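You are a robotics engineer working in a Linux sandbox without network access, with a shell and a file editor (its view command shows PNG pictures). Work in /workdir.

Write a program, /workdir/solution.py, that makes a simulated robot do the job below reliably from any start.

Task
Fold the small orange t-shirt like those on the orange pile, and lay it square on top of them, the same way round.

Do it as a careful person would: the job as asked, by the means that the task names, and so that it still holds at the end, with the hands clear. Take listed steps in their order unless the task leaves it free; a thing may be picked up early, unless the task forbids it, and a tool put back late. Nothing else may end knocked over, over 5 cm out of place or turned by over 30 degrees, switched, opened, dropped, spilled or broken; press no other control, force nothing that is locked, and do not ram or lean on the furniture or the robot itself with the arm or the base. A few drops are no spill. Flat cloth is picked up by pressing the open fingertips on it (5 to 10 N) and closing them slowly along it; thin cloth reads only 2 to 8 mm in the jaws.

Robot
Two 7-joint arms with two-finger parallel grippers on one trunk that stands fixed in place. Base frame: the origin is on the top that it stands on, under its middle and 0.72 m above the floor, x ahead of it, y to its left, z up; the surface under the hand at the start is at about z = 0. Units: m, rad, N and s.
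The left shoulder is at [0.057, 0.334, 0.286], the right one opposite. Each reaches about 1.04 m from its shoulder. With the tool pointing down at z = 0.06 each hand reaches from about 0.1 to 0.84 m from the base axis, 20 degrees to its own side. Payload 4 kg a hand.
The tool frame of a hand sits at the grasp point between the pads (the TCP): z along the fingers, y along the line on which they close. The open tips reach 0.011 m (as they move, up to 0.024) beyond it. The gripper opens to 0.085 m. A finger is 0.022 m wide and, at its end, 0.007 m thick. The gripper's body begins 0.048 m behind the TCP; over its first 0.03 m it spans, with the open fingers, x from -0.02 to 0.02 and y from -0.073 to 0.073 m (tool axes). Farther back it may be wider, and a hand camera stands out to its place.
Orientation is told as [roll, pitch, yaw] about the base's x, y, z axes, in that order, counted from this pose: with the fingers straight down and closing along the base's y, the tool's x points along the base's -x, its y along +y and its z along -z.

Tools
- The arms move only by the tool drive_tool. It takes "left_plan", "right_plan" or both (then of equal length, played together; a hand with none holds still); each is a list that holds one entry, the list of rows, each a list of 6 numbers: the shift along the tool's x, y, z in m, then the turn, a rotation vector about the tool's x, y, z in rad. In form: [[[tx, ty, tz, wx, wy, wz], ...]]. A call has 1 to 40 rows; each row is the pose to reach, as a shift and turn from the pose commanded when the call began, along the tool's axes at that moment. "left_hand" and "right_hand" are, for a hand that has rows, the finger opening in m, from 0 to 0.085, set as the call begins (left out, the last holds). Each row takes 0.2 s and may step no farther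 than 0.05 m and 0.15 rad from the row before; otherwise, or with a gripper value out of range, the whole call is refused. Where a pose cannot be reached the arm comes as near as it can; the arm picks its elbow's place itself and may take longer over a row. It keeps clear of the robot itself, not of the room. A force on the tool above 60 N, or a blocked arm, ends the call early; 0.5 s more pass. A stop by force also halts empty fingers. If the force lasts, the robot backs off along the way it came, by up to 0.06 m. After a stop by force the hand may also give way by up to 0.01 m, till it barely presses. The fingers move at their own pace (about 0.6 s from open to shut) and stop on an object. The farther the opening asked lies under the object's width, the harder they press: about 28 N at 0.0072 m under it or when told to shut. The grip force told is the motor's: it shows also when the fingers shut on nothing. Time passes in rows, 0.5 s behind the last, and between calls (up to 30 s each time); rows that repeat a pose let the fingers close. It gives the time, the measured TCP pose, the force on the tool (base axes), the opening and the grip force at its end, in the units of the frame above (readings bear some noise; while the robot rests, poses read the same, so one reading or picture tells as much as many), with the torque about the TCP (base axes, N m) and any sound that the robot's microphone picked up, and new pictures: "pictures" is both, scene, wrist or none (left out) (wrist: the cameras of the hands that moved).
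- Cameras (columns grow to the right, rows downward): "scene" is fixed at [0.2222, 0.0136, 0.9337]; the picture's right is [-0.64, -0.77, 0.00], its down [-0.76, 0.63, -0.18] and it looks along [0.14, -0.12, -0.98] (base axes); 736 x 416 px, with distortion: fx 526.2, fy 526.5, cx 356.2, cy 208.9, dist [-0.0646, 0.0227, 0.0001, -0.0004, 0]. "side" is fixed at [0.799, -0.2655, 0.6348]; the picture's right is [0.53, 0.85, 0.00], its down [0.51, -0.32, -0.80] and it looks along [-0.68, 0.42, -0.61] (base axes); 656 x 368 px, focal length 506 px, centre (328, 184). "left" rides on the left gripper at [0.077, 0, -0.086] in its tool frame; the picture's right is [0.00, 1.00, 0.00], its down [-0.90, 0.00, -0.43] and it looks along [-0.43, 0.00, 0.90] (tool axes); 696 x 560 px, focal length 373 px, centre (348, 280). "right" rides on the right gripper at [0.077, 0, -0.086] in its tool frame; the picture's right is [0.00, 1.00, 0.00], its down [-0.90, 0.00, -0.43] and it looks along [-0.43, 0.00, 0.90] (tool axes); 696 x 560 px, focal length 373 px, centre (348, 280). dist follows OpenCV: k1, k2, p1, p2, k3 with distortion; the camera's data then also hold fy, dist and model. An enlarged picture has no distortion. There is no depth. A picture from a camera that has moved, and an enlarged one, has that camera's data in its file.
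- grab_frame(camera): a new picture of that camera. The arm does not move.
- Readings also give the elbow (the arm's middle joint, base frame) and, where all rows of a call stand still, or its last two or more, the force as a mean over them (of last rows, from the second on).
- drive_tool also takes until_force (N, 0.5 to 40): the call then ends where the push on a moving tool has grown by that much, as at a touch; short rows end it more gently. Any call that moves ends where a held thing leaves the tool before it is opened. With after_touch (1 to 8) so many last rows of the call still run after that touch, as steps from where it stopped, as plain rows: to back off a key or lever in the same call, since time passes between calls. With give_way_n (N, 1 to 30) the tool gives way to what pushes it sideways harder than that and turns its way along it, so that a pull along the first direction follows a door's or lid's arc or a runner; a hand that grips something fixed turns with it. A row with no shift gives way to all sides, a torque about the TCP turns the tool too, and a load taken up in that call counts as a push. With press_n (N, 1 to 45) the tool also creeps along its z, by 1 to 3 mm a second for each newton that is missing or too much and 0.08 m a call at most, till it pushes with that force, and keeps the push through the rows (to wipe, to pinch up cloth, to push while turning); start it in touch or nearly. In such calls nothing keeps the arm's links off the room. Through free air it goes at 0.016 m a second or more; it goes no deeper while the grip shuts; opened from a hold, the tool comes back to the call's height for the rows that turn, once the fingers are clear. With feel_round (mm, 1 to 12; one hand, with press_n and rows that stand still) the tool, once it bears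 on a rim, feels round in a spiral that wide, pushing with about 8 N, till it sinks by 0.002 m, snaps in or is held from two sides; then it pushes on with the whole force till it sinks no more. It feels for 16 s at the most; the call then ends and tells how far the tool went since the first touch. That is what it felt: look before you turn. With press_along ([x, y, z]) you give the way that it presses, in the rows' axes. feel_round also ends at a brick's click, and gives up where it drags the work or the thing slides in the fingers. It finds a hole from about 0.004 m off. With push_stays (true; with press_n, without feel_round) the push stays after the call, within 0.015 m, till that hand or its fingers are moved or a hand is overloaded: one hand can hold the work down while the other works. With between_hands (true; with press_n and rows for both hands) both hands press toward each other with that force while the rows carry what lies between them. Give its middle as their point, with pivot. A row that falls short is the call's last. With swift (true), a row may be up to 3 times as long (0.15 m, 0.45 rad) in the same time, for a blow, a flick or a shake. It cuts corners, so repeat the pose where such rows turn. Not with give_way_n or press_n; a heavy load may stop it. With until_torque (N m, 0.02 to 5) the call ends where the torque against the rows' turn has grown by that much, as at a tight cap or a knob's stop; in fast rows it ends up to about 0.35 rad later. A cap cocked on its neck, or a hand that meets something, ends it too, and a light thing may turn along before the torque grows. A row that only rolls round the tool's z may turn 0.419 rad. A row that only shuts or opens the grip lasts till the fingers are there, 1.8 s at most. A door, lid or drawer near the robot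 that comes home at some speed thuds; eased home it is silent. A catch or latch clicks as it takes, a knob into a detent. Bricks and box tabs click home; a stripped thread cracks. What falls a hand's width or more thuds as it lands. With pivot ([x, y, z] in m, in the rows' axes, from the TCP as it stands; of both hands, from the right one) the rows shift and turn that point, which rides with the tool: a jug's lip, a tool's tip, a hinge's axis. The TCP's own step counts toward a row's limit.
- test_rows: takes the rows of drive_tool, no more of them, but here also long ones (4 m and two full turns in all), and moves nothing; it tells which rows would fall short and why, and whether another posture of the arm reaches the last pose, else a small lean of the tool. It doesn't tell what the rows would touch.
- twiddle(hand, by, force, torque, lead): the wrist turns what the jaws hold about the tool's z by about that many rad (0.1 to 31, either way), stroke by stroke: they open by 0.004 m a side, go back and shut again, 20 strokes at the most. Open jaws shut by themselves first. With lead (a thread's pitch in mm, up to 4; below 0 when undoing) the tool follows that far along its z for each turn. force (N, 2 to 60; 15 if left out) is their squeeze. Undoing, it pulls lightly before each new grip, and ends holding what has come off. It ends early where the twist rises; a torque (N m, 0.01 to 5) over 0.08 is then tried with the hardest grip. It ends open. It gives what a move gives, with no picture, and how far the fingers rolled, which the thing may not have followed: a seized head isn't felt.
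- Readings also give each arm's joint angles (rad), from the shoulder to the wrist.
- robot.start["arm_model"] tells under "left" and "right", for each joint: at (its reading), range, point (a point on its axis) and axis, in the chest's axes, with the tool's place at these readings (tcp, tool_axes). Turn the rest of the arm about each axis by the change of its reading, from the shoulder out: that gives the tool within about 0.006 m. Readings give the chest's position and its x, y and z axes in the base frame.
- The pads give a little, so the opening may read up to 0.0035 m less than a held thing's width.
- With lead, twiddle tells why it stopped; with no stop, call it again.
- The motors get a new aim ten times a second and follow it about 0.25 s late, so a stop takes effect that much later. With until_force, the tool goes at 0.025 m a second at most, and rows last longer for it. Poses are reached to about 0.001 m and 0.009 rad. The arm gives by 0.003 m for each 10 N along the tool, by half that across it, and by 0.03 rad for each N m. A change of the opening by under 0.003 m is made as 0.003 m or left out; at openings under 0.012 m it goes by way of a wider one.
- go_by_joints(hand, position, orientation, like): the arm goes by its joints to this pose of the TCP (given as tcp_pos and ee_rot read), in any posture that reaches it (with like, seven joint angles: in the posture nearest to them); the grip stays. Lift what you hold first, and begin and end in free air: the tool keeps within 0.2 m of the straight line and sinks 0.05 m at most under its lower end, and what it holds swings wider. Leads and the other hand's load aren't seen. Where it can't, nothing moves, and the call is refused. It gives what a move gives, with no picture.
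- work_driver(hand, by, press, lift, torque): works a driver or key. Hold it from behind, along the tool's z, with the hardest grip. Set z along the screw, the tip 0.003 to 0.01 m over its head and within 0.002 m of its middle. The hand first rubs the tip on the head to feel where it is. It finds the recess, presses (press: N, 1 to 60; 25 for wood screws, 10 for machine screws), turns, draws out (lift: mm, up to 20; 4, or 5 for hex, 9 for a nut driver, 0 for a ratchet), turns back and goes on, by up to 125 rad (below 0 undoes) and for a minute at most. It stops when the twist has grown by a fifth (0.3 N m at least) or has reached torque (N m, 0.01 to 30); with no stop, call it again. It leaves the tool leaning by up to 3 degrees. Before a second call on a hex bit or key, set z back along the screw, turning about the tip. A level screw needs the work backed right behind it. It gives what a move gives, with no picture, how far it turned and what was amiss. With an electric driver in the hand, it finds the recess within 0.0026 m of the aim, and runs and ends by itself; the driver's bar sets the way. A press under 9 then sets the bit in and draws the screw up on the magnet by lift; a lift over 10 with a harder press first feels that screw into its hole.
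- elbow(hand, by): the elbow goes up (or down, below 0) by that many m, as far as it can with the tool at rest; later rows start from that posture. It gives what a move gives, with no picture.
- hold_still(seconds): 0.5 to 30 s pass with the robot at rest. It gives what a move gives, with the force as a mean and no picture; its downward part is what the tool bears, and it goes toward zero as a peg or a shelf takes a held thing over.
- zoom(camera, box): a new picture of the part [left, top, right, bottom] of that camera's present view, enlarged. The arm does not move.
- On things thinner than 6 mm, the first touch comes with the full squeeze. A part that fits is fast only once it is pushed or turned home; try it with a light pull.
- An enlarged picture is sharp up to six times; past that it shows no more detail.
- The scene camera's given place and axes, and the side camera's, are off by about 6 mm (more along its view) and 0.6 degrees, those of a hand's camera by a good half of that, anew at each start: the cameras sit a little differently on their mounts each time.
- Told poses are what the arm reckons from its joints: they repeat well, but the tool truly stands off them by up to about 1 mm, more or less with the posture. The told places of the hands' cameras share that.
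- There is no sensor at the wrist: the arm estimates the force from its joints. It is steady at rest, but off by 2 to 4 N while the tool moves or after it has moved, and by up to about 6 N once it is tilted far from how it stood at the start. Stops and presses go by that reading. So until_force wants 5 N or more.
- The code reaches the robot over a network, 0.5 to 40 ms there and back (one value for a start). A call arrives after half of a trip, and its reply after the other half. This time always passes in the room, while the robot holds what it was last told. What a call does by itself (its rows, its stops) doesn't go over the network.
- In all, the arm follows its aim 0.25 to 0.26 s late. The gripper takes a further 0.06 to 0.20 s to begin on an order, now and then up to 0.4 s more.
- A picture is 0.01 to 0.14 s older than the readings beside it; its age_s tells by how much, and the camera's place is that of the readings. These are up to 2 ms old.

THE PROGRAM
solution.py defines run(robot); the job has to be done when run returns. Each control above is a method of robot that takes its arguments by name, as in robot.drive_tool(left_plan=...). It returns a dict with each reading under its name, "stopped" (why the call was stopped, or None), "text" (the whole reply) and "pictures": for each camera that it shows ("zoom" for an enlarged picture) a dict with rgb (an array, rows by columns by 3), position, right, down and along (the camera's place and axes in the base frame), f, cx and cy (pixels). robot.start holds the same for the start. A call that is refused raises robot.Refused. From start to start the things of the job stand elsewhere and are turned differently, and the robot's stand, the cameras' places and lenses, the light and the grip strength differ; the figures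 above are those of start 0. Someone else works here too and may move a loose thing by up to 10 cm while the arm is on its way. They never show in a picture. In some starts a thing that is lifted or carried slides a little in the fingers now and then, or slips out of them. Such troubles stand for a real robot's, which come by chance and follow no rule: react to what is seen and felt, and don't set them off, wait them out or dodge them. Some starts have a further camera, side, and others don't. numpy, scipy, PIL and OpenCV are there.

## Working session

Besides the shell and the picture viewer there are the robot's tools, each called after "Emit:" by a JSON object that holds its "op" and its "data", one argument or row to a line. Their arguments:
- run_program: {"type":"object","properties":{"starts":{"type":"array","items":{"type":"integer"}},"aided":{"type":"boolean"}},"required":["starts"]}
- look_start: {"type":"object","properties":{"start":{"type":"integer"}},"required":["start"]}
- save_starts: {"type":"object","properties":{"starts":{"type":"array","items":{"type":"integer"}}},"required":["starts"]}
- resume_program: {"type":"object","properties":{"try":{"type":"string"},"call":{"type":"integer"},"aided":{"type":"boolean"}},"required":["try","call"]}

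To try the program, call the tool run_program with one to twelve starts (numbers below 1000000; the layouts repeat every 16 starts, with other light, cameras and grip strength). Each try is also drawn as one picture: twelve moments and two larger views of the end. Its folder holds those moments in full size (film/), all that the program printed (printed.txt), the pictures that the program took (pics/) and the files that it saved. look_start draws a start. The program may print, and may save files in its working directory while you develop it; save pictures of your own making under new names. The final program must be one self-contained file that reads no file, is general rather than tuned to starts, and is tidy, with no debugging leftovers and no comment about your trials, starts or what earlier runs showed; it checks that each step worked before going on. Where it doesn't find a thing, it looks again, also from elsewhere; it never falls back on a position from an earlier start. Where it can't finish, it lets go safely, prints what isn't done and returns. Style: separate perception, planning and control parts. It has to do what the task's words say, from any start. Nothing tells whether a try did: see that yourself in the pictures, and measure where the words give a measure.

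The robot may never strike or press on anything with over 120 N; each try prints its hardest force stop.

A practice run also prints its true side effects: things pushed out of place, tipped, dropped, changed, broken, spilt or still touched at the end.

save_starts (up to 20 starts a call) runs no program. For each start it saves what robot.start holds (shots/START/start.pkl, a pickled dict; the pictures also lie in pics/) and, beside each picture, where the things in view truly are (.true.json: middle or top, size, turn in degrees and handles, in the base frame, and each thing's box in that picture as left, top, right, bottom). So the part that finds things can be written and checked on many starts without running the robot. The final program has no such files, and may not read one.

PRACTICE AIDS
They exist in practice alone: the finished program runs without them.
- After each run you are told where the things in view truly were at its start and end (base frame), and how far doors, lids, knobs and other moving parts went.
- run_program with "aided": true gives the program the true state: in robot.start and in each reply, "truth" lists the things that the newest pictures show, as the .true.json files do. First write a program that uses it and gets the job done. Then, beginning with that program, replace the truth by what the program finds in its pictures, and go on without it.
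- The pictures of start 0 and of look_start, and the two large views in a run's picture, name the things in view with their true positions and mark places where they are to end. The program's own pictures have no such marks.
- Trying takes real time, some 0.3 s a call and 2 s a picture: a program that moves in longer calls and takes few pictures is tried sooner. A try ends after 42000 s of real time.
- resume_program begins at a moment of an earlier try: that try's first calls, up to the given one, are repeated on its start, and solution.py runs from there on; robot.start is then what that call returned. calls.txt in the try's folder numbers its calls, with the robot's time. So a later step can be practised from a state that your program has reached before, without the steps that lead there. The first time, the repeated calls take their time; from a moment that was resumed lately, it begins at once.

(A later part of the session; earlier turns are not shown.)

```bash
cd /workdir/dev; cat s5_act.py
```

```text
# =========================================================================== control

class Hands:
    """Moves the arms, takes the pictures and feels whether cloth is held."""

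    def __init__(self, robot, planner):
        self.robot, self.planner, self.reading = robot, planner, robot.start
        self.at = {hand: self.measured(hand) for hand in HANDS}

    def measured(self, hand):
        axes = Rotation.from_euler("xyz", self.reading[hand + "_ee_rot"]).as_matrix() @ TOOL_DOWN
        return Way.of_tool(np.array(self.reading[hand + "_tcp_pos"]), axes)

    @property
    def joints(self):
        return {hand: np.array(self.reading[hand + "_joint angles"]) for hand in HANDS}

    def holds(self, hands, least=THIN.least):
        return all(least < self.reading[hand + "_width"] < 0.025 for hand in hands)

    def view(self, camera):
        balls = self.planner.balls(self.joints, {hand: self.reading[hand + "_width"] for hand in HANDS})
        return View(self.reading["pictures"][camera], *balls)

    def play(self, rows, opening=None, **options):
        """Plays rows for one or both hands, and tells how many of them were reached."""
        count = len(next(iter(rows.values())))
        for first in range(0, count, 40):
            call = dict(options)
            for hand, ways in rows.items():
                tcp, axes = tool_poses([self.at[hand]] + ways[first:first + 40])
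                turns = Rotation.from_matrix(axes[0].T @ axes[1:]).as_rotvec()
                call[hand + "_plan"] = [np.hstack([(tcp[1:] - tcp[0]) @ axes[0], turns]).tolist()]
                if opening is not None:
                    call[hand + "_hand"] = opening
            self.reading = self.robot.drive_tool(**call)
            now = {hand: self.measured(hand) for hand in rows}
            misses = np.max([[norm(way.tip - now[hand].tip) + 0.15 * abs(wrap(way.yaw - now[hand].yaw))
                              + 0.15 * norm(way.lean - now[hand].lean) for way in ways[first:first + 40]]
                             for hand, ways in rows.items()], 0)
            arrived = not self.reading["stopped"] and misses[-1] < 0.022
            reached = first + (len(misses) - 1 if arrived else int(np.argmin(misses)))
            for hand, ways in rows.items():
                goal = ways[reached]
                self.at[hand] = goal if arrived else now[hand].but(yaw=goal.yaw + wrap(now[hand].yaw - goal.yaw))
            if not arrived:
                return reached
        return count

    def drive(self, routes, opening=None, **options):
        rows = in_rows({hand: [self.at[hand]] + list(route) for hand, route in routes.items()})
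        return self.play(rows, opening, **options) == len(next(iter(rows.values())))

    def jump(self, hand, way, posture):
        """Goes by the joints; where that is refused, by way of the pose at the side."""
        if np.abs(posture - self.joints[hand]).max() < 0.02:
            return
        for stops in ([(way, posture)], [self.planner.parked(hand, self.joints), (way, posture)]):
            try:
                for stop, like in stops:
                    (tcp,), (axes,) = tool_poses([stop])
                    self.reading = self.robot.go_by_joints(
                        hand=hand, position=tcp.tolist(), like=like.tolist(),
                        orientation=Rotation.from_matrix(axes @ TOOL_DOWN).as_euler("xyz").tolist())
                    self.at[hand] = self.measured(hand)
                    if self.reading["stopped"] or norm(self.at[hand].tip - stop.tip) > 0.01:
                        raise Setback(f"the {hand} arm was stopped on its way")
                    self.at[hand] = stop
                return
            except self.robot.Refused:
                continue
        raise Setback(f"the {hand} arm found no way")

    def travel(self, goals):
        for move in self.planner.sequence(goals, self.joints):
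            self.jump(*move)

    def look(self, wanted, height, not_from=()):
        """Looks at points of the table with the camera of one hand; gives that hand and its view."""
        hand, goals = self.planner.viewpoint(wanted, height, self.joints, not_from)
        self.travel(goals)
        self.drive({hand: [self.at[hand]]}, OPEN, pictures="wrist")
        return hand, self.view(hand)

    def look_beside(self, hand):
        """A second view from a little to the side, with the camera turned as before."""
        here, arm = self.at[hand], self.planner.arms[hand]
        ways = [here.but(xy=here.tip[:2] + side * 0.13 * left_of(heading(here.yaw))) for side in (-1, 1)]
        cost = lambda way: arm.follow(self.joints[hand][None], in_rows({hand: [here, way]})[hand])[1][0]
        self.drive({hand: [min(ways, key=lambda way: cost(way) + self.planner.strain(hand, way.tip[:2]))]})
        self.drive({hand: [self.at[hand]]}, pictures="wrist")
        return self.view(hand)

    def hover(self, plan):
        """Brings the hands over the spots that they are to pinch; gives their views."""
        self.travel({hand: (plan.approach[hand], plan.postures[hand]) if hand in plan.approach
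                     else self.planner.parked(hand, self.joints) for hand in HANDS})
        for hand, way in plan.over.items():
            self.at[hand] = self.at[hand].but(yaw=way.yaw + wrap(self.at[hand].yaw - way.yaw))
        if not self.drive({hand: [way] for hand, way in plan.over.items()}, plan.grip.bite, pictures="wrist"):
            raise Setback("the hands did not get over the cloth")
        return {hand: self.view(hand) for hand in plan.over}

    def pinch(self, spots, grip, inward):
        """Presses the open fingertips on the cloth and closes them along it."""
        bite = grip.bite
        depth = {hand: way.tip[2] + 0.001 + 0.009 * np.sin(norm(way.lean)) for hand, way in spots.items()}
        pressed = lambda hand: spots[hand].but(z=depth[hand] - fingertip_drop(bite), step=0.012)
        if not self.drive({hand: [way.but(z=way.tip[2] + 0.05), way.but(z=way.tip[2] + 0.02), pressed(hand)]
                           for hand, way in spots.items()}):
            raise Setback("the fingers did not get down to the cloth")
        for _ in range(4):
            light = [hand for hand in spots if self.reading[hand + "_wrist_force"][2] < 3.0]
            if light:
                depth.update({hand: depth[hand] - 0.002 for hand in light})
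                self.drive({hand: [pressed(hand)] for hand in light})
        for opening in list(np.linspace(bite, 0, 5)[1:3]) * grip.sweep + [0.0]:
            self.drive({hand: [way.but(xy=way.tip[:2] + grip.sweep * inward * (bite - opening) / 2,
                                       z=depth[hand] - fingertip_drop(opening))] * (1 if opening else 2)
                        for hand, way in spots.items()}, opening)
        if not self.holds(spots, grip.least):
            raise Setback("the pinch caught too little cloth")

    def carry(self, routes):
        """Follows the routes with the cloth, and feels for it where it hangs and at the end. After a slip or a stop
        high up, it is brought back down the same way."""
        rows = in_rows({hand: [self.at[hand]] + route for hand, route in routes.items()})
        heights = np.array([way.tip[2] for way in next(iter(rows.values()))])
        hung = np.flatnonzero(heights > heights.max() - 1e-6)[-1] + 1
        done = 0
        for stop in [hung, len(heights)] if heights.max() > 0.22 else [len(heights)]:
            done += self.play({hand: ways[done:stop] for hand, ways in rows.items()})
            if done < stop or not self.holds(routes):
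                trouble = "the arms did not get through" if self.holds(routes) else "the cloth slipped from the fingers"
                if done > 1 and heights[done - 1] > heights[-1] + 0.06:
                    self.drive({hand: ways[done - 1::-1] for hand, ways in rows.items()})
                raise Setback(trouble)

    def let_go(self, hands):
        """Opens the fingers a little and lifts them clear, from wherever they are."""
        for _ in range(3):
            if self.drive({hand: [self.at[hand]] * 2 + [self.at[hand].but(z=max(self.at[hand].tip[2], HOVER))]
                           for hand in hands}, THIN.bite):
                return

    def carry_out(self, plan):
        try:
            self.pinch(plan.pinch, plan.grip, plan.inward)
            self.carry(plan.carry)
        except (Setback, self.robot.Refused):
            self.let_go(plan.pinch)
            raise
        if not self.drive({hand: [self.at[hand]] * 2 + ways for hand, ways in plan.retreat.items()}, THIN.bite):
            self.let_go(plan.pinch)


LAY_OUT, FOLD_SIDE, FOLD_HEM, TRANSFER = "lay it out", "fold a side in", "fold the hem up", "lay it on the pile"


class Job:
    """Looks, picks the next step from what is seen, and has the hands take it."""
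    STEPS = 40
    SEARCH = [(0.35, 0.0), (0.35, 0.4), (0.35, -0.4), (0.6, 0.2), (0.6, -0.2), (0.12, 0.18), (0.12, -0.18),
              (0.1, 0.6), (0.1, -0.6)]

    def __init__(self, robot):
        self.table = TableTop()
        self.planner = Planner(robot.start, self.table)
        self.hands = Hands(robot, self.planner)
        self.pile = None
        self.sites = []              # the places at which the shirt can be folded
        self.angle = None            # how the shirt is turned, from the first fold on
        self.side_folds = 0          # how many side folds have been made since it lay flat
        self.misses = 0              # how often in a row the hands have failed to take a step
        self.expected = None         # points that the shirt is expected to cover
        self.last_ends = []          # where the hands last let go
        self.holds = []              # the kinds of hold by which it has been laid out
        self.refused = 0             # how often it lay flat, but not well enough to be folded
        self.on_pile = []            # spots at which to take it off the pile, if it lies there badly
        self.doubted = False         # whether the last step was given up on a closer look
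        self.leads = []
        for camera in sorted(robot.start["pictures"], key=lambda name: (name in HANDS, name == "scene")):
            labels = from_above([self.hands.view(camera)], 0.02)
            self.table.update(labels)
            self.leads += [patch for patch in patches_on(labels) if norm(patch.shape.middle) < 0.85]

    # ----------------------------------------------------------------------- looking

    def spots_to_search(self, liking):
        spots = []
        for spot in [patch.shape.middle for patch in sorted(self.leads, key=liking)] + list(np.array(self.SEARCH)):
            if all(norm(spot - other) > 0.1 for other in spots):
                spots.append(spot)
        return spots

    def measure_pile(self, spot):
        hand, view = self.hands.look(spot + disc(0.17, 0.04), 0.3)
        return Pile([view, self.hands.look_beside(hand)], spot)

    def find_pile(self):
        spots = self.spots_to_search(lambda patch: (patch.print_at is None, -patch.shape.area))
        spots = ([self.pile.box.middle] if self.pile else []) + spots
        for _ in range(len(spots) + 3):
            if not spots:
                break
            try:
                pile = self.measure_pile(spots.pop(0))
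            except Setback:
                continue
            if pile.top < 0.018:         # a single shirt
                continue
            if pile.seen.whole and pile.box:
                if self.pile and norm(pile.box.middle - self.pile.box.middle) > 0.03:
                    self.sites = []
                self.pile = pile
                return
            spots.insert(0 if not pile.seen.whole else len(spots), pile.seen.shape.middle)
        raise Setback("the pile was not found")

    def survey(self, wanted):
        """The shirt as seen from above, with more looks while a part of it is out of sight; or None."""
        views, patch = [], None
        while len(views) < 3 and (not views or (patch and not patch.whole)):
            height = np.clip(0.9 * np.ptp(wanted, axis=0).max(), 0.32, 0.46)
            views.insert(0, self.hands.look(wanted, height, [view.position for view in views])[1])
            if np.mean(views[0].labels_at(self.pile.box.inside[None], self.pile.top) == TABLE) > 0.05:
                self.find_pile()
            labels = from_above(views, pile=self.pile)
            patch = next((patch for patch in patches_on(labels) if patch.shape.area > 0.012), None)
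            if patch and not patch.whole:
                wanted = (patch.cut[::4, None] + disc(0.06, 0.04)).reshape(-1, 2)
                if len(views) == 1:
                    wanted = np.vstack([wanted[::3], evenly(patch.shape.outline, 0.02)])
        self.table.update(labels, patch)
        return patch

    def find_shirt(self):
        spots = [spot for spot in self.spots_to_search(lambda patch: -patch.shape.area)
                 if self.pile.box.beyond(spot) > 0.02]
        for wanted in [self.expected] * (self.expected is not None) + [spot + disc(0.26, 0.05) for spot in spots]:
            patch = self.survey(wanted)
            if patch:
                self.expected = patch.shape.middle + disc(0.26, 0.05)
                return patch
        self.on_pile = [self.pile.box.middle]
        raise Setback("the shirt was not found on the table")

    def still_there(self, plan, patch, views):
        """Whether the hovering hands see the cloth where the survey saw it."""
        steps = np.arange(-0.06, 0.06, 0.003)
        for hand, view in views.items():
            points = plan.pinch[hand].tip[:2] + np.stack(np.meshgrid(steps, steps), -1)
            labels, inside = view.labels_at(points, 0.004), patch.shape.distance(points)
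            missing, extra = (labels == TABLE) & (inside < -0.012), (labels == CLOTH) & (inside > 0.016)
            if np.mean(missing | (extra & (self.pile.box.beyond(points) > 0.03))) > 0.06:
                return False
        return True

    def lies_on_pile(self):
        """Whether the shirt lies square on the pile, with its print over the one below."""
        box, after = self.pile.box, self.measure_pile(self.pile.box.middle)
        shift = box.frame.local(after.print_at) - box.frame.local(self.pile.print_at)
        overhang = box.beyond(after.seen.shape.outline).max()
        print(f"on the pile: print {1000 * norm(shift):.0f} mm from the one below, overhang {1000 * overhang:.0f} mm")
        return np.abs(shift).max() < 0.025 and overhang < 0.03

    # ----------------------------------------------------------------------- deciding

    @property
    def folder(self):
        return Folder(self.planner, self.pile, self.hands.joints)

    def next_fold(self, patch):
        """The step that follows the folds made so far, or no plan if the shirt does not lie as they should leave it."""
        shape, folder = patch.shape, self.folder
        box = Box(shape, self.angle)
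        if patch.print_at is not None or self.misses > 3:
            return None, None
        if box.filled > 0.8 and abs(box.width - 2 * folder.crease) < 0.025 and box.sticks_out < 0.025:
            self.angle = box.frame.angle
            if abs(box.length - LENGTH) < 0.04:
                return FOLD_HEM, folder.hem(box.frame, end_points(shape, box, HEM_MARGIN))
            if abs(box.length - folder.length) < 0.025:
                self.find_pile()
                return TRANSFER, self.folder.transfer(box.frame, box.length, end_points(shape, box, folder.PACKET_MARGIN))
        for side in (1, -1):
            frame, crease = half_folded(shape, self.angle, side, folder.crease) or (None, None)
            if frame and self.side_folds < 3:
                self.angle = frame.angle
                return FOLD_SIDE, folder.side_of(shape, frame, -side, crease)
        return None, None

    def first_fold(self, patch, parts):
        """The fold of one side if the shirt lies flat on its face where it can be folded, else None.
        Each time that it is laid out anew for a small fault, a little more is let pass."""
        frame, misfit = body_frame(patch.shape, parts)
        if misfit > 0.025 or patch.print_at is not None:
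            return None
        lenience, folder = min(self.refused, 3), self.folder
        plans = [folder.side_of(patch.shape, frame, side) for side in (1, -1)]
        if misfit > 0.013 + 0.004 * lenience or not all(plans) or self.misses > 3 \
                or folder.cost(frame) > min([site.cost for site in self.sites], default=0) + 12 + 6 * lenience:
            self.refused += 1
            return None
        self.angle, self.refused, self.side_folds = frame.angle, 0, 0
        return max(plans, key=lambda plan: plan.cost)

    def in_a_row(self, kind):
        return len(list(itertools.takewhile(kind.__eq__, reversed(self.holds))))

    def lay_plan(self, choices, middle):
        """The plan for the first of these choices of holds that the arms can carry out."""
        for holds in choices:
            if holds[0].final and not self.sites:
                self.sites = self.folder.sites()
            plan = self.planner.best([candidate for hold in holds for candidate in lay_candidates(
                hold, middle, self.planner, self.hands.joints, self.sites)], self.hands.joints)
            if plan:
                self.holds.append(holds[0].kind)
                return plan
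        raise Setback("no hold on the shirt is within reach")

    def next_lay(self, patch, collar, hem):
        """The best way to lift the shirt and lay it out again. The shoulders leave the sleeves smoothest, but a flat
        shirt is turned over by its hem, since its collar would flop back."""
        area, face_up, known = patch.shape.area, patch.print_at is not None, []
        if collar.score > np.interp(area, (0.055, 0.065, 0.088, 0.1), (1.0, 0.85, 0.5, 0.34)):
            known.append((collar.score + 0.4 - 0.3 * self.in_a_row("collar") - 0.7 * (face_up and area > 0.115), "collar", collar))
        if hem.score > np.interp(area, (0.06, 0.09), (0.8, 0.58)):
            known.append((hem.score - 0.2 * self.in_a_row("hem"), "hem", hem))
        known = sorted((choice for choice in known if choice[0] > 0.2), key=lambda choice: -choice[0])
        if all(kind in ("collar", "hem") for kind in ([None] * 7 + self.holds)[-7:]):
            known = []
        choices = [[final_hold(kind, part, face_up)] for _, kind, part in known]
        choices += [passing_holds(kind, part) for _, kind, part in known]
        return self.lay_plan(choices + blind_holds(patch.shape, self.last_ends, self.in_a_row("tip"))[:6], patch.shape.middle)

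    def next_step(self, patch):
        name, plan = (None, None) if self.angle is None else self.next_fold(patch)
        if plan:
            return name, plan
        if self.angle is not None:
            self.angle, self.holds = None, []
        parts = find_collar(patch.shape), find_hem(patch.shape)
        plan = self.first_fold(patch, parts)
        return (FOLD_SIDE, plan) if plan else (LAY_OUT, self.next_lay(patch, *parts))

    # ----------------------------------------------------------------------- doing

    def carry_out(self, name, plan):
        """Takes the planned step, and notes where the shirt should lie after it."""
        self.misses += 1
        self.hands.carry_out(plan)
        self.misses = 0
        self.last_ends = [way.tip[:2] for way in plan.release.values()]
        self.side_folds += name == FOLD_SIDE
        start, end = (np.mean([way.tip[:2] for way in ways.values()], 0) for ways in (plan.pinch, plan.release))
        if name == LAY_OUT:
            hung = np.mean([route[-len(DESCENT)].tip[:2] for route in plan.carry.values()], 0)
            self.expected = end + 0.36 * (hung - end) + disc(0.28, 0.05)
        elif name == FOLD_HEM:
            self.expected = end + 0.17 * (start - end) + disc(0.17, 0.04)

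    def take_off_pile(self):
        print("take it off the pile")
        spot, self.angle, self.holds = self.on_pile.pop(0), None, []
        plan = self.lay_plan([[Hold.by_tip(spot, axis, self.pile.top + 0.006)] for axis in self.pile.box.frame.axes],
                             self.pile.box.middle)
        self.hands.hover(plan)
        self.carry_out(LAY_OUT, plan)
        self.on_pile = []

    def step(self):
        """Takes one step; tells whether the job is done."""
        if self.pile is None:
            self.find_pile()
        if self.on_pile:
            self.take_off_pile()
            return False
        patch = self.find_shirt()
        name, plan = self.next_step(patch)
        print(name)
        views = self.hands.hover(plan)
        self.doubted = not self.doubted and not self.still_there(plan, patch, views)
        if self.doubted:
            raise Setback("the shirt has been moved")
        self.carry_out(name, plan)
        if name != TRANSFER:
            return False
        self.on_pile = [0.75 * end + 0.25 * self.pile.box.middle for end in self.last_ends] + [self.pile.box.middle]
        return self.lies_on_pile()

    def run(self):
        for _ in range(self.STEPS):
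            try:
                if self.step():
                    return True
            except (Setback, self.hands.robot.Refused) as trouble:
                print("setback:", trouble)
        return False


def run(robot):
    job = Job(robot)
    if not job.run():
        print("not done: the shirt does not lie folded on the pile")
```

```bash
cd /workdir/dev; cat s4_plan.py
```

```text
# =========================================================================== planning: laying the shirt out

BODY = np.vstack([RIM[::5], [p for p in disc(0.35, 0.04) + [0, LENGTH / 2] if FLAT.distance(p) < -0.015]])
# The way down on which hanging cloth stays taut: the way still to go and the height, as shares of its length,
# and the share of the drag still to come.
DESCENT = ((1.0, 1.04, 1.0), (0.83, 0.94, 0.88), (0.65, 0.81, 0.7), (0.42, 0.63, 0.42), (0.13, 0.31, 0.18),
           (0.02, 0.09, 0.06), (0.0, 0.0, 0.0))
SHOULDERS = np.array([[-0.14, 0.052], [0.14, 0.052]])
LET_GO = 0.012       # the fingertips' height over the cloth's bed when they open


class Hold:
    """Where to pinch the shirt, and the room that it takes when laid from there. `ends` and `cover` are given in
    the frame of the lay, whose y runs from the hands to the cloth's tail. `pattern` is that frame on the pattern,
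    where that is known; `final` tells that the shirt should come to lie flat on its face; `outward` is the direction
    of the corner that a single hand takes; `seat` is the height at which the spots lie."""

    def __init__(self, kind, spots, span, cover, drop, drag, pattern=None, final=False, outward=None, seat=0.0):
        self.kind, self.spots, self.cover, self.drop, self.drag = kind, np.array(spots), cover, drop, drag
        self.pattern, self.final, self.outward, self.seat = pattern, final, outward, seat
        self.ends = np.array([[-span / 2, 0], [span / 2, 0]])[:len(spots)]

    @classmethod
    def by_pattern(cls, kind, spots, points, final):
        if left_of(points[1] - points[0]) @ (FLAT.middle - points[0]) < 0:
            spots, points = spots[::-1], points[::-1]
        frame = Frame(points.mean(0), angle_of(points[1] - points[0]))
        cover, span = frame.local(BODY), max(norm(spots[1] - spots[0]), norm(points[1] - points[0]))
        return cls(kind, spots, span, cover, cover[:, 1].max(), 0.05, frame, final)

    @classmethod
    def by_tip(cls, spot, outward, seat=0.0):
        return cls("tip", [spot], 0.0, trapezium(0.1, 0.26, 0.47), 0.5, 0.15, outward=outward, seat=seat)

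    @classmethod
    def by_ends(cls, spots):
        span = norm(spots[1] - spots[0])
        drop = np.interp(span, (0.34, 0.46), (0.42, 0.33))
        return cls("ends", spots, span, trapezium(span + 0.06, 0.25, drop - 0.02), drop, 0.12)


def trapezium(near_width, far_width, length):
    return np.array([(across * np.interp(y, (0, length), (near_width, far_width)), y)
                     for across in np.linspace(-0.5, 0.5, 9) for y in np.linspace(-0.03, length, 11)])


def final_hold(kind, part, face_up):
    """The hold from which the shirt is laid on its face."""
    return Hold.by_pattern(kind, part.spots, part.points * (MIRROR if face_up else 1), True)


def passing_holds(kind, part):
    """Holds from which the shirt is laid either side up, to be taken by its shoulders next."""
    return [Hold.by_pattern(kind, part.spots, part.points * side, False) for side in (1, MIRROR)]


def blind_holds(shape, last_ends, hangs):
    """Holds at corners of a shirt whose lie is not understood, best first. It is hung by one corner and laid, which
    brings another corner to its far end; once both ends are true corners, it is taken by the two. `hangs` tells how
    often in a row it has hung by one corner."""
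    tips = [(point - 0.014 * outward, outward, sharp) for point, outward, sharp in shape.tips()]
    held = lambda spot: any(norm(spot - end) < 0.06 for end in last_ends)
    found = []
    for spot, outward, sharp in tips:
        far = norm(spot - (last_ends[0] if hangs else shape.middle))
        found.append((sharp + 0.7 * far - 0.2 * held(spot), [Hold.by_tip(spot, outward)]))
    least_span, least_sharp = (0.43, 0.66) if hangs == 1 else (0.35, 0.62)
    for (a, _, sharp_a), (b, _, sharp_b) in itertools.combinations(tips if hangs else [], 2):
        if norm(a - b) > least_span and min(sharp_a, sharp_b) > least_sharp:
            found.append((sharp_a + sharp_b + 1.5 * norm(a - b), [Hold.by_ends([a, b]), Hold.by_ends([b, a])]))
    return [holds for _, holds in sorted(found, key=lambda choice: -choice[0])]


def taut_descent(drop, drag):
    """The way down for cloth that hangs this far: (way still to go, height over its bed)."""
    return [(way * drop + pull * drag, height * drop) for way, height, pull in DESCENT]


def carry_routes(hands, spots, ends, tail, descent, middle, lines=None, seat=0.0, bed=0.0, lean=(0.0, 0.0)):
    """Routes that lift cloth by these spots till it hangs free, and lay it down with the hands ending at `ends`
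    and the cloth behind them in the direction `tail`. `lines` are a single hand's yaw before and after."""
    order = np.array([1 if hand == "left" else -1 for hand in hands]) * (len(hands) - 1)
    if lines is None:
        lines = [wrap(angle_of(order @ pair) - np.pi / 2) + np.pi / 2 for pair in (spots, ends)]
    spans = norm(spots[0] - spots[-1]), norm(ends[0] - ends[-1])
    start, end, drop = spots.mean(0), ends.mean(0), descent[0][1]
    lifted, hung = start + 0.7 * (middle - start), end + tail * descent[0][0]
    stations = [(start, seat, 0.0), (start + 0.25 * (middle - start), seat + 0.35 * drop, 0.0), (lifted, seat + drop, 0.0)]
    count = max(2, int(np.ceil(abs(lines[1] - lines[0]) / 0.5)))
    stations += [(lifted + share * (hung - lifted), drop + max(seat, bed) + 0.04, share)
                 for share in np.arange(1, count + 1) / count]
    stations += [(end + tail * way, bed + LET_GO + height, 1.0) for way, height in descent]
    routes = {hand: [] for hand in hands}
    for centre, z, share in stations:
        line, span = np.interp(share, (0, 1), lines), np.interp(share, (0, 1), spans)
        for hand, side in zip(hands, order):
            routes[hand].append(Way(centre + side * span / 2 * heading(line), z, line, lean))
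    return routes


def free_origins(table):
    origins = MAP[::10, ::10].reshape(-1, 2)
    return origins[table.room(origins) > 0.015].astype(float)


def cramped(table, points):
    """A rough cost of pinching so near to the table's edge or to other things."""
    return (excess(0.035, table.room(points)) ** 2 + excess(0.055, table.clearance(points)) ** 2) / 0.014 ** 2


def overlap(table, points):
    """A rough cost of cloth coming to lie at these points."""
    return np.clip(1 - table.room(points) / 0.03, 0, 2.5) ** 2


def blocked(planner, points):
    """A rough cost of the robot standing where cloth should lie."""
    return (excess(0.005, planner.beside_robot(points).min(0)) / 0.012) ** 2


def shoulder_cost(planner, spots, joints):
    """What it would cost to lift the shirt by these spots, with the hands either way round."""
    plans = [planner.plan({hand: route[:2] for hand, route in carry_routes(
        hands, spots, spots, np.zeros(2), taut_descent(0.38, 0.0), spots.mean(0)).items()}, joints)
        for hands in itertools.permutations(HANDS)]
    return sum(0.4 * plan.cost if plan else 5.0 for plan in plans) + 10 * (not any(plans))


def lay_candidates(hold, middle, planner, joints, sites):
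    """Places on the table for the shirt, with the routes that lay it there. A final lay goes to one of the sites."""
    table, far = planner.table, hold.cover[hold.cover[:, 1] > 0.8 * hold.drop]
    if hold.final:
        places = [(site.frame.angle + hold.pattern.angle, site.frame.place([hold.pattern.origin]), site.cost) for site in sites]
    else:
        places = [(angle, free_origins(table), 0.0) for angle in np.arange(24) * np.pi / 12]
    found = []
    for angle, origins, cost in places:
        turn = Frame((0, 0), angle)
        placed = lambda points: origins + turn.place(points)[:, None]
        ends, hung = placed(hold.ends), placed(hold.ends + [0, hold.drop + hold.drag])
        cost = cost + 0.02 * overlap(table, placed(far + [0, hold.drag])).sum(0)
        cost += (cramped(table, ends) + 0.5 * excess(0.12, table.room(ends))).sum(0)
        if not hold.final:
            cost += 0.1 * overlap(table, placed(hold.cover)).sum(0) + blocked(planner, placed(hold.cover))
        if hold.pattern is None:
            reach = np.minimum(*[planner.strain(hand, placed(far[::3])) for hand in HANDS])
            cost += np.minimum(6, reach + 0.3 * cramped(table, placed(far[::3]))).mean(0)
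        elif not hold.final:
            shoulders = placed(hold.pattern.local(SHOULDERS))
            cost += (cramped(table, shoulders).sum(0) + 0.3 * overlap(table, placed(hold.pattern.local(COLLAR_RIM[::8]))).sum(0)
                     + sum(np.minimum(5, planner.pair_strain(*pair)) for pair in (shoulders, shoulders[::-1])))
        for hands in itertools.permutations(HANDS, len(hold.spots)):
            if len(hands) == 1:
                total = cost + sum(weight * planner.strain(hands[0], points[0])
                                   for weight, points in ((1, hold.spots), (1, ends), (0.5, hung)))
                lines = [(angle_of(hold.outward), angle_of(hold.outward) + wrap(angle + spin - angle_of(hold.outward)))
                         for spin in (np.pi / 2, np.pi)]
            else:
                left, right = hands.index("left"), hands.index("right")
                total = cost + sum(weight * planner.pair_strain(points[left], points[right])
                                   for weight, points in ((1, hold.spots), (1, ends), (0.5, hung)))
                lines = [None]
            i, sequel = np.argmin(total), None
            if hold.pattern is not None and not hold.final:
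                sequel = partial(shoulder_cost, planner, shoulders[:, i], joints)
            for line in lines:
                routes = carry_routes(hands, hold.spots, ends[:, i], turn.axes[1], taut_descent(hold.drop, hold.drag),
                                      middle, line, hold.seat)
                spin = routes[hands[0]][-1].yaw - routes[hands[0]][0].yaw
                found.append(Candidate(total[i] + 0.1 * (len(hands) * spin) ** 2, routes, sequel))
    return found


# =========================================================================== planning: folding

SLEEVE, SIDE_HEM = np.array([0.225, 0.103]), np.array([HALF_WIDTH - 0.008, LENGTH - 0.016])
SIDES = np.array([[-1.0, 0.0], [1.0, 0.0]])
# The way over a fold on which the cloth stays taut without being dragged: the distance before the crease and the
# height, as shares of the flap's length.
ARC = ((0.85, 0.22), (0.6, 0.5), (0.15, 0.75), (-0.2, 0.7), (-0.6, 0.36), (-0.88, 0.08), (-1.0, 0.0))
CREEP = 0.027        # how much of a flap's length the pinch and the crease take up
LAY_CREEP = 0.012    # how much farther than the fingers the pinched cloth comes to lie
HEM_MARGIN = 0.018   # how far from its sides the strip is taken by the hem

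Site = namedtuple("Site", "cost frame")


class Folder:
    """Plans the folds that give the shirt the size of those on the pile, and the move onto it."""
    HEM_GRIP = THIN
    PACKET_GRIP = Grip(0.04, 0.013, 0.1, 0.0036, 0)
    PACKET_MARGIN = 0.04

    def __init__(self, planner, pile, joints):
        self.planner, self.pile, self.joints = planner, pile, joints
        self.crease, self.length = pile.box.width / 2 + 0.002, pile.box.length + 0.005

    def fold(self, spots, landings, bed, grip=THIN):
        """Takes edges up at these spots and over to where they are to land."""
        routes = []
        for spot, landing in zip(spots, landings):
            half, yaw = (spot - landing) / 2, angle_of(spot - landing) + np.pi / 2
            routes.append([Way(spot, 0.0, yaw, -grip.tilt * unit(half))] + [
                Way(landing + half * (1 + way), (bed + LET_GO) * min(1, 1.5 - way) + height * norm(half), yaw, step=0.035)
                for way, height in ARC])
        plan = self.planner.best([Candidate(0.1 * sum(map(self.planner.strain, hands, spots)), dict(zip(hands, routes)))
                                  for hands in itertools.permutations(HANDS)], self.joints)
        if plan:
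            plan.grip = grip
        return plan

    def side(self, frame, points, creases):
        """Folds the side with these points in, along a line that passes them this far from the shirt's middle.
        A sleeve that lies rumpled is longer than it looks."""
        reach = np.abs(points[:, 0])
        reach[0] = np.interp(reach[0], (0.0, 0.155, 0.18, 0.24), (0.0, 0.155, 0.21, 0.24))
        landings = np.column_stack([np.sign(points[:, 0]) * (2 * creases - reach + CREEP), points[:, 1]])
        return self.fold(frame.place(points), frame.place(landings), 0.003)

    def side_of(self, shape, frame, side, first_crease=None):
        """Folds a side in by its sleeve and its hem corner; the second one at an even distance from the first."""
        points = np.array([sleeve_end(shape, frame, side) - [0.011 * side, 0],
                           frame.local(corner_spot(shape, frame, SIDE_HEM * [side, 1])[0])])
        off = 0.0 if first_crease is None else np.polyval(first_crease, points[:, 1]) - self.crease
        return self.side(frame, points, self.crease - np.clip(0.7 * off, -0.008, 0.008))

    def hem(self, frame, points):
        """Folds the strip's lower half up by these points of its hem."""
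        spots = points - [0, self.HEM_GRIP.inset]
        landings = spots * [1, -1] + [0, 2 * self.length + CREEP]
        return self.fold(frame.place(spots), frame.place(landings), 0.008, self.HEM_GRIP)

    def transfer(self, frame, length, points, seat=0.0):
        """Takes the packet by these points of its fold and lays it on the pile, turned face up."""
        box, grip = self.pile.box, self.PACKET_GRIP
        spots = points - [0, grip.inset]
        depth = grip.inset + grip.sweep * grip.bite / 2
        ends = box.frame.place(points * (1 if seat else MIRROR) + [0, (box.length - length) / 2 - depth - LAY_CREEP])
        plan = self.planner.best([Candidate(0.0, carry_routes(
            hands, frame.place(spots), ends, -box.frame.axes[1], taut_descent(length - depth - 0.007, 0.06),
            frame.place([0, length / 2]), seat=seat, bed=self.pile.top + 0.011, lean=-grip.tilt * frame.axes[1]))
            for hands in itertools.permutations(HANDS)], self.joints)
        if plan:
            plan.grip, plan.inward = grip, -frame.axes[1]
        return plan

    def cost(self, frame):
        """What the folds and the move to the pile would cost the arms, for a shirt lying flat in this frame."""
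        steps = [partial(self.side, frame, np.array([SLEEVE, SIDE_HEM]) * side, self.crease) for side in (1, MIRROR)]
        steps += [partial(self.hem, frame, SIDES * (self.crease - HEM_MARGIN) + [0, LENGTH]),
                  partial(self.transfer, frame, self.length, SIDES * (self.crease - self.PACKET_MARGIN) + [0, self.length])]
        cost = 0.0
        for step in steps[::-1]:
            plan = step()
            if plan is None:
                return np.inf
            cost += plan.cost
        return cost

    def sites(self):
        """The best places at which to lay the shirt flat for folding."""
        table, strain, origins = self.planner.table, self.planner.pair_strain, free_origins(self.planner.table)
        pairs = [np.array([SLEEVE, SIDE_HEM]) * side for side in (1, MIRROR)]
        pairs += [SIDES * (self.crease - HEM_MARGIN) + [0, y] for y in (LENGTH, 2 * self.length + CREEP - LENGTH)]
        weights, rough = np.where(np.abs(BODY[:, 0]) > HALF_WIDTH + 0.02, 0.05, 0.12), []
        for angle in np.arange(24) * np.pi / 12:
            placed = lambda points: origins + Frame((0, 0), angle).place(points)[:, None]
            room = weights @ overlap(table, placed(BODY)) + 0.5 * cramped(table, placed(np.vstack(pairs))).sum(0)
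            room += blocked(self.planner, placed(np.clip(RIM[::3], -0.2, [0.2, LENGTH])))
            cost = room + 0.4 * sum(np.minimum(strain(a, b), strain(b, a)) for a, b in map(placed, pairs))
            cost += 2 * np.cos(angle) ** 2 + 3 * excess(np.cos(angle - self.pile.box.frame.angle), 0.3)
            for _ in range(4):
                i = np.argmin(cost)
                rough.append((cost[i], room[i], Frame(origins[i], angle)))
                cost = np.where(norm(origins - origins[i]) < 0.04, np.inf, cost)
        found = []
        for cost, room, frame in sorted(rough, key=lambda place: place[0])[:60]:
            if len(found) > 11 or (len(found) > 3 and cost > min(site.cost for site in found) + 3):
                break
            found += [site for site in [Site(room + self.cost(frame), frame)] if np.isfinite(site.cost)]
        return found
```

```bash
cd /workdir/dev; cat s3_arm.py
```

```text
# =========================================================================== planning: the arms

HAND_BALLS = (((0, 0, -0.24), 0.05), ((0, 0, -0.17), 0.05), ((0, 0, -0.11), 0.048), ((0, 0.035, -0.06), 0.032),
              ((0, -0.035, -0.06), 0.032), ((0, 0, 0), 0.022), ((0.077, 0, -0.095), 0.035),
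              ((0.06, 0.025, -0.16), 0.035), ((0.06, -0.025, -0.16), 0.035))
POST_BALLS = [((0, 0, 0.02), 0.055), ((0.035, 0, 0.075), 0.045), ((-0.03, 0, 0.075), 0.05)] + [
    ((-0.25 * z, 0, z), 0.035) for z in np.arange(0.12, 0.9, 0.05)]


class Arm:
    """Kinematics of one arm, for many postures at once."""

    def __init__(self, start, hand):
        model = start["arm_model"][hand]
        chest, axes = np.array(start["chest position"]), np.array(start["chest axes"])
        self.zero, self.limits = np.array(model["at"]), np.array(model["range"])
        self.points = np.array(model["point"]) @ axes + chest
        self.axes = np.array([unit(a) for a in np.array(model["axis"]) @ axes])
        self.tcp = np.array(model["tcp"]) @ axes + chest
        self.tool = (np.array(model["tool_axes"]) @ axes).T
        self.cross = np.array([np.cross(np.eye(3), a) for a in self.axes])
        self.shoulder = self.points[1]
        self.side = np.sign(self.shoulder[1])

    def forward(self, q):
        """TCP, tool axes, joint points and joint axes."""
        turn, shift = np.broadcast_to(np.eye(3), (len(q), 3, 3)), np.zeros((len(q), 3))
        points, axes = [], []
        for i in range(7):
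            point = turn @ self.points[i] + shift
            points.append(point)
            axes.append(turn @ self.axes[i])
            d = (q[:, i] - self.zero[i])[:, None, None]
            turn = turn @ (np.eye(3) + np.sin(d) * self.cross[i] + (1 - np.cos(d)) * (self.cross[i] @ self.cross[i]))
            shift = point - turn @ self.points[i]
        return turn @ self.tcp + shift, turn @ self.tool, np.stack(points, 1), np.stack(axes, 1)

    def solve(self, q, tcp, tool, rounds):
        """Least joint steps toward a pose, within the limits; gives the postures and their misses."""
        low, high = self.limits[:, 0] + 0.02, self.limits[:, 1] - 0.02
        for k in range(rounds + 1):
            place, now, points, axes = self.forward(q)
            error = np.hstack([tcp - place, Rotation.from_matrix(tool @ now.transpose(0, 2, 1)).as_rotvec()])
            miss = norm(error[:, :3]) + 0.2 * norm(error[:, 3:])
            if k == rounds:
                return q, miss
            jacobian = np.concatenate([np.cross(axes, place[:, None] - points), axes], 2)
            for _ in range(2):
                square = jacobian.transpose(0, 2, 1) @ jacobian + 1e-4 * np.eye(6)
                step = (jacobian @ np.linalg.solve(square, error[..., None]))[..., 0]
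                stuck = ((q <= low) & (step < 0)) | ((q >= high) & (step > 0))
                if not stuck.any():
                    break
                jacobian = jacobian * ~stuck[..., None]
            step /= np.maximum(1, np.abs(step).max(1, keepdims=True) / 0.6)
            q = np.clip(q + step, low, high)

    def postures(self, way):
        """Different elbow-up postures that reach a pose."""
        tcp, tool = tool_poses([way])
        bearing = -self.side * angle_of(tcp[0] - self.shoulder)
        seeds = np.array([[bearing + 1.2 * swing, 0.5, swing, 1.7, -0.4 * swing, 1.1, roll]
                          for swing in (-1.7, -1.2, -0.8, -0.4, 0.0, 0.5, 1.0) for roll in (-2.2, 0.0, 2.2)])
        seeds[:, 0] = wrap(seeds[:, 0])
        q, miss = self.solve(np.clip(seeds, *self.limits.T), tcp, tool, 16)
        q = q[miss < 0.002]
        return q[np.unique(np.round(q / 0.3), axis=0, return_index=True)[1]]

    def follow(self, q, rows):
        """Postures along the rows (posture, row, joint) and a cost that grows near the limits."""
        track, worst = [], np.zeros(len(q))
        for tcp, tool in zip(*tool_poses(rows)):
            new, miss = self.solve(q, tcp, tool, 2)
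            worst = np.maximum(worst, miss + 0.02 * excess(np.abs(new - q).max(1), 0.45))
            track.append(new)
            q = new
        track = np.stack(track, 1)
        room = np.minimum(track - self.limits[:, 0], self.limits[:, 1] - track).min(1)
        return track, 13 * (excess(0.3, room) ** 2).sum(1) + 1000 * excess(worst, 0.002)

    def leans(self, tip, leans):
        """A rough cost of reaching a point with each of these leans, and points along the arm (lean, point, 3)."""
        upper, fore = norm(self.points[3] - self.shoulder), norm(self.points[5] - self.points[3])
        angle = norm(leans)[:, None]
        fingers = np.hstack([leans * np.sinc(angle / np.pi), -np.cos(angle)])
        wrist = tip - (norm(self.tcp - self.points[5]) + TIP) * fingers
        reach = norm(wrist - self.shoulder)[:, None]
        out = (wrist - self.shoulder) / reach
        up = [0.0, 0.0, 1.0] - out[:, 2:] * out
        along = np.minimum(upper, (upper ** 2 + reach ** 2 - fore ** 2) / (2 * reach))
        elbow = self.shoulder + along * out + np.sqrt(excess(upper ** 2, along ** 2)) * up / norm(up)[:, None]
        bend = np.arccos(np.clip(((wrist - elbow) * fingers).sum(1) / norm(wrist - elbow), -1, 1))
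        strain = (excess(reach[:, 0], 0.69) + excess(0.275, reach[:, 0]) + 0.3 * excess(bend, 1.75)
                  + excess(0.08, norm((wrist - self.shoulder)[:, :2])))
        points = [tip - 0.12 * fingers, tip - 0.22 * fingers] + [wrist + s * (elbow - wrist) for s in (0, 0.3, 0.6, 1)]
        return 60 * strain + 2 * angle[:, 0] + 2 * angle[:, 0] ** 2, np.stack(points, 1)

    def body(self, q):
        """Balls that cover the arm and its hand: centres (..., ball, 3) and radii."""
        tcp, tool, points, _ = self.forward(q.reshape(-1, 7))
        shoulder, elbow, wrist = points[:, 1], points[:, 3], points[:, 5]
        balls = [(shoulder + s * (elbow - shoulder), 0.055) for s in (0.3, 0.55, 0.8, 1.0)]
        balls += [(elbow + s * (wrist - elbow), 0.052) for s in (0.25, 0.5, 0.75, 1.0)]
        balls += [(tcp + tool @ np.array(offset), radius) for offset, radius in HAND_BALLS]
        centres = np.stack([b[0] for b in balls], 1)
        return centres.reshape(q.shape[:-1] + centres.shape[1:]), np.array([b[1] for b in balls])


HOVER = 0.15         # the height from which a hand comes down on cloth
OPEN = 0.085
# How cloth is pinched at an edge: the opening, how far inside the edge its middle lies, the tilt that brings the outer
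# finger down beside a thick edge, and the least that the jaws must then hold.
Grip = namedtuple("Grip", "bite inset tilt least sweep")
THIN = Grip(0.032, 0.008, 0.0, 0.001, 0)
THING_HEIGHT = 0.05  # how high the other things on the table are taken to be
LOW_BALLS = np.array([(0, 0.024, 0, 0.016), (0, -0.024, 0, 0.016), (0, 0.035, -0.06, 0.028), (0, -0.035, -0.06, 0.028),
                      (0.077, 0, -0.095, 0.03)])
LEANS = disc(1.05, 0.06)
GAZE = unit([-0.19, 0.0, 0.98])      # the middle of what a hand's camera sees past the fingers, in tool axes
EYE, EYE_AXES = np.array([0.077, 0.0, -0.086]), np.array([[0.0, 1.0, 0.0], [-0.9, 0.0, -0.43], [-0.43, 0.0, 0.9]])


def least_gap(centres, radii, other_centres, other_radii):
    """The least gap between two sets of balls at each moment."""
    return (norm(centres[..., :, None, :] - other_centres[..., None, :, :])
            - radii[:, None] - other_radii).min((-1, -2))


def crowding(gap):
    return (excess(0.025, gap) / 0.012) ** 2


# Routes by hand from a pinch to a release, with their cost and, if any, a function for the cost of later steps.
Candidate = namedtuple("Candidate", "cost routes sequel", defaults=[None])


class Plan:
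    """Routes for the hands, and the postures in which to begin them. Each route runs: clear of the other hand,
    over the spot, pinch, ..., release, up, clear of the other hand."""

    def __init__(self, cost, routes, postures):
        self.cost, self.postures, self.grip, self.inward = cost, postures, THIN, np.zeros(2)
        self.approach, self.over, self.pinch, self.release = (
            {hand: route[k] for hand, route in routes.items()} for k in (0, 1, 2, -3))
        self.carry = {hand: route[3:-2] for hand, route in routes.items()}
        self.retreat = {hand: route[-2:] for hand, route in routes.items()}


class Planner:
    """Finds postures and leans with which the arms can follow routes and keep clear of the robot."""
    FEASIBLE = 10.0

    def __init__(self, start, table):
        self.table = table
        self.arms = {hand: Arm(start, hand) for hand in HANDS}
        fixed = POST_BALLS + [(at_height(arm.shoulder, z), 0.055) for arm in self.arms.values()
                              for z in (0.03, 0.09, 0.15, 0.21, 0.27)]
        self.fixed = np.array([ball[0] for ball in fixed], float), np.array([ball[1] for ball in fixed])
        self.post = tuple(part[:len(POST_BALLS)] for part in self.fixed)

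    def balls(self, joints, openings):
        """Balls that cover all of the robot that can get into a picture."""
        parts = [self.fixed]
        for hand, arm in self.arms.items():
            centres, radii = arm.body(joints[hand])
            tcp, tool = arm.forward(joints[hand][None])[:2]
            fingers = np.array([(0, side * (openings[hand] / 2 + out), z, radius) for side in (-1, 1) for out, z, radius
                                in ((0.004, 0.008, 0.016), (0.006, -0.006, 0.017), (0.008, -0.022, 0.02))])
            solid = radii > 0.025
            parts += [(centres[solid], radii[solid]), (tcp[0] + fingers[:, :3] @ tool[0].T, fingers[:, 3])]
        return np.vstack([part[0] for part in parts]), np.concatenate([part[1] for part in parts])

    def beside_robot(self, points):
        """How far points of the table lie from the robot's fixed parts."""
        low = self.fixed[0][:, 2] < 0.3
        return (norm(points[..., None, :2] - self.fixed[0][low, :2]) - self.fixed[1][low]).min(-1)

    def strain(self, hand, points):
        """A rough cost of pinching cloth at these points."""
        away = norm(points - self.arms[hand].shoulder[:2])
        return ((excess(0.26, away) / 0.05) ** 2 + (excess(away, 0.68) / 0.07) ** 2
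                + (excess(0.135, norm(points - [0.03, 0.0])) / 0.02) ** 2 + (excess(0.0, points[..., 0]) / 0.05) ** 2)

    def pair_strain(self, left, right):
        crossed = excess(right[..., 1] - left[..., 1], 0) / (0.3 * norm(left - right))
        return self.strain("left", left) + self.strain("right", right) + crossed ** 2

    def posture_cost(self, hand, track):
        """Cost of the arm's nearness to the robot's fixed parts and to the table, and its balls."""
        centres, radii = self.arms[hand].body(track)
        gap = least_gap(centres[..., 2:, :], radii[2:], *self.fixed).min(1)
        low = excess(0.45, centres[..., 3, 2].min(1)) + excess(0.18, centres[..., 7, 2].min(1))
        return crowding(gap) + 10 * low, centres, radii

    def clutter(self, rows):
        """Cost of the hand's nearness to other things and to the table's edge, where it is down at the table."""
        rows = [way for way in rows if way.tip[2] < 0.028]
        if not rows:
            return 0.0
        tcp, tool = tool_poses(rows)
        centres = tcp[:, None] + LOW_BALLS[:, :3] @ tool.transpose(0, 2, 1)
        gap = np.maximum(centres[..., 2] - THING_HEIGHT, self.table.clearance(centres[..., :2])) - LOW_BALLS[:, 3]
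        room = self.table.room(np.array([way.tip[:2] for way in rows]))
        return (excess(0.005, gap.min()) / 0.004) ** 2 + (excess(0.022, room.min()) / 0.004) ** 2

    def options(self, hand, rows, now):
        """The best few ways to follow rows, with the hand either way round: (cost, flip, posture, balls)."""
        arm, found = self.arms[hand], []
        for flip in (0.0, np.pi):
            flipped = [way.but(yaw=way.yaw + flip) for way in rows]
            clutter = self.clutter(flipped)
            postures = arm.postures(flipped[0]) if clutter < self.FEASIBLE else []
            if len(postures):
                track, cost = arm.follow(postures, flipped)
                extra, centres, radii = self.posture_cost(hand, track[:, ::2])
                cost += extra + clutter + 0.05 * np.abs(postures - now).max(1)
                found += [(cost[i], flip, postures[i], (centres[i], radii)) for i in np.argsort(cost)[:6]]
        return [option for option in found if option[0] < self.FEASIBLE]

    def leaning(self, ways, pinching=False, margin=0.015):
        """Poses for one or both hands with the least leans that bring them into reach and keep the arms apart.
        For a pinch, both fingers stay level."""
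        shortlists = []
        for hand, way in ways.items():
            leans = np.outer(np.arange(-10, 11) * 0.06, heading(way.yaw)) if pinching else LEANS
            cost, points = self.arms[hand].leans(way.tip, leans)
            few = np.argsort(cost)[:70]
            cost = cost[few] + crowding(least_gap(points[few], np.full(6, 0.05), *self.post))
            shortlists.append((leans[few], cost, points[few]))
        if len(ways) == 1 or norm(ways["left"].tip - ways["right"].tip) > 0.45:
            picks = [np.argmin(cost) for _, cost, _ in shortlists]
        else:
            (_, cost_a, points_a), (_, cost_b, points_b) = shortlists
            gap = least_gap(points_a[:, None], np.full(6, 0.055), points_b[None], np.full(6, 0.055))
            picks = np.unravel_index(np.argmin(cost_a[:, None] + cost_b + crowding(gap - margin)), gap.shape)
        return {hand: way.but(lean=leans[pick] + pinching * way.lean)
                for (hand, way), (leans, _, _), pick in zip(ways.items(), shortlists, picks)}

    def rising(self, ways):
        """The poses over the hands' places: straight above them, and from there clear of each other."""
        above = {hand: way.but(z=HOVER + excess(way.tip[2], 0.03)) for hand, way in ways.items()}
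        if len(ways) == 1:
            return [above, above]
        apart = {hand: (way.tip - ways[OTHER[hand]].tip)[:2] for hand, way in ways.items()}
        return [above, self.leaning({hand: way.but(xy=way.tip[:2] + unit(apart[hand]) * excess(0.28, norm(apart[hand])) / 2)
                                     for hand, way in above.items()})]

    def plan(self, routes, joints, margin=0.015):
        """The plan for these routes, or None. If the arms crowd each other, they are leant farther apart."""
        stations = [self.leaning(dict(zip(routes, ways)), k == 0, margin) for k, ways in enumerate(zip(*routes.values()))]
        stations = self.rising(stations[0])[::-1] + stations + self.rising(stations[-1])
        leant = {hand: [station[hand] for station in stations] for hand in routes}
        rows, choices = in_rows({hand: route[:1] + route for hand, route in leant.items()}), []
        tips = [np.array([way.tip for way in ways]) for ways in rows.values()]
        snag = (excess(0.035, self.beside_robot(np.linspace(tips[0], tips[-1], 7)).min()) / 0.025) ** 2
        for hand in HANDS:
            if hand in rows:
                choices.append(self.options(hand, rows[hand], joints[hand]))
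            else:
                posture = self.parked(hand, joints)[1]
                choices.append([(0.0, 0.0, posture, self.arms[hand].body(posture))])
            if not choices[-1]:
                return None
        cost, pair = min(((a[0] + b[0] + crowding(least_gap(*a[3], *b[3]).min()), (a, b))
                          for a, b in itertools.product(*choices)), key=lambda choice: choice[0])
        chosen = dict(zip(HANDS, pair))
        cost += snag + sum(2 * norm(route[2].lean) for route in leant.values())
        turned = {hand: [way.but(yaw=way.yaw + chosen[hand][1]) for way in route] for hand, route in leant.items()}
        plans = [Plan(cost, turned, {hand: chosen[hand][2] for hand in HANDS})] * int(cost < self.FEASIBLE)
        if len(routes) == 2 and margin < 0.05 and 4 < crowding(least_gap(*pair[0][3], *pair[1][3]).min()) < 30:
            plans += filter(None, [self.plan(routes, joints, margin + 0.04)])
        return min(plans, key=lambda plan: plan.cost, default=None)

    def best(self, candidates, joints):
        """The best plan among candidates, or None."""
        best, found = None, 0
        for candidate in sorted(candidates, key=lambda candidate: candidate.cost)[:50]:
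            if best and (candidate.cost + 0.4 > best.cost or found > 9):
                break
            plan = self.plan(candidate.routes, joints)
            if plan:
                found += 1
                plan.cost += candidate.cost
                if candidate.sequel and (best is None or plan.cost < best.cost):
                    plan.cost += candidate.sequel()
                best = plan if best is None or plan.cost < best.cost else best
        return best

    def nearest(self, hand, way, now):
        """The best posture for one pose: (cost, posture)."""
        arm = self.arms[hand]
        postures = arm.postures(way)
        if not len(postures):
            return np.inf, now
        cost = (arm.follow(postures, [way])[1] + self.posture_cost(hand, postures[:, None])[0]
                + 0.1 * np.abs(postures - now).max(1) + 0.02 * np.abs(postures - now).sum(1))
        return cost.min(), postures[np.argmin(cost)]

    def parked(self, hand, joints):
        """A pose out of the other hand's way, and its posture."""
        arm = self.arms[hand]
        spot = arm.shoulder[:2] + [0.29, 0.12 * arm.side]
        tcp, tool = arm.forward(joints[hand][None])[:2]
        now = Way.of_tool(tcp[0], tool[0])
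        if norm(now.tip - at_height(spot, 0.28)) < 0.03:
            return now, joints[hand]
        ways = [Way(spot, 0.28, now.yaw + turn) for turn in (0.0, -1.2, 1.2)]
        costs, postures = zip(*[self.nearest(hand, way, joints[hand]) for way in ways])
        return ways[np.argmin(costs)], postures[np.argmin(costs)]

    def viewpoint(self, wanted, height, joints, not_from=()):
        """The hand that can best look at these points of the table, and goals (pose, posture) for both hands."""
        spot, found = (wanted.min(0) + wanted.max(0)) / 2, []
        rest = {hand: self.parked(hand, joints) for hand in HANDS}
        for hand, yaw in itertools.product(HANDS, np.arange(8) * np.pi / 4):
            way = Way(spot, height, yaw)
            for _ in range(8):
                way = self.leaning({hand: way})[hand]
                (tcp,), (tool,) = tool_poses([way])
                eye, gaze = tcp + tool @ EYE, tool @ GAZE
                miss = spot - (eye - gaze * eye[2] / min(gaze[2], -0.3))[:2]
                way = way.but(xy=way.tip[:2] + 0.5 * miss)
            cost, posture = self.nearest(hand, way, joints[hand])
            goals = {**rest, hand: (way, posture)}
            postures = {name: goal[1] for name, goal in goals.items()}
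            rays = at_height(wanted, 0.0) - eye
            x, y, z = EYE_AXES @ tool.T @ rays.T
            lost = (np.abs(x) > 0.88 * z) | (y < -0.72 * z) | (y > 0.7 * z) | behind_balls(
                eye, rays / norm(rays)[:, None], *self.balls(postures, dict.fromkeys(HANDS, OPEN)))
            gap = least_gap(*self.arms["left"].body(postures["left"]), *self.arms["right"].body(postures["right"]))
            cost += 15 * lost.mean() + 4 * (norm(eye[:2] - spot) / eye[2]) ** 2 + crowding(gap)
            found.append((cost + sum(20 * excess(0.15, norm(eye - used)) for used in not_from), hand, goals))
        return min(found, key=lambda choice: choice[0])[1:]

    def sequence(self, goals, joints):
        """Moves (hand, pose, posture) that bring both arms to their goals and keep them clear of each other."""
        aside = {hand: self.parked(hand, joints) for hand in HANDS}
        found = []
        for parked in ((), HANDS[:1], HANDS[1:], HANDS, HANDS[::-1]):
            for order in (HANDS, HANDS[::-1]):
                moves = [(hand, *aside[hand]) for hand in parked] + [(hand, *goals[hand]) for hand in order]
                now, gap = dict(joints), 0.02
                for hand, _, posture in moves:
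                    track = now[hand] + np.linspace(0, 1, 20)[2:, None] * (posture - now[hand])
                    other = self.arms[OTHER[hand]].body(now[OTHER[hand]])
                    gap = min(gap, least_gap(*self.arms[hand].body(track), *other).min())
                    now[hand] = posture
                found.append((0.003 * len(parked) - gap, moves))
        return min(found, key=lambda choice: choice[0])[1]
```

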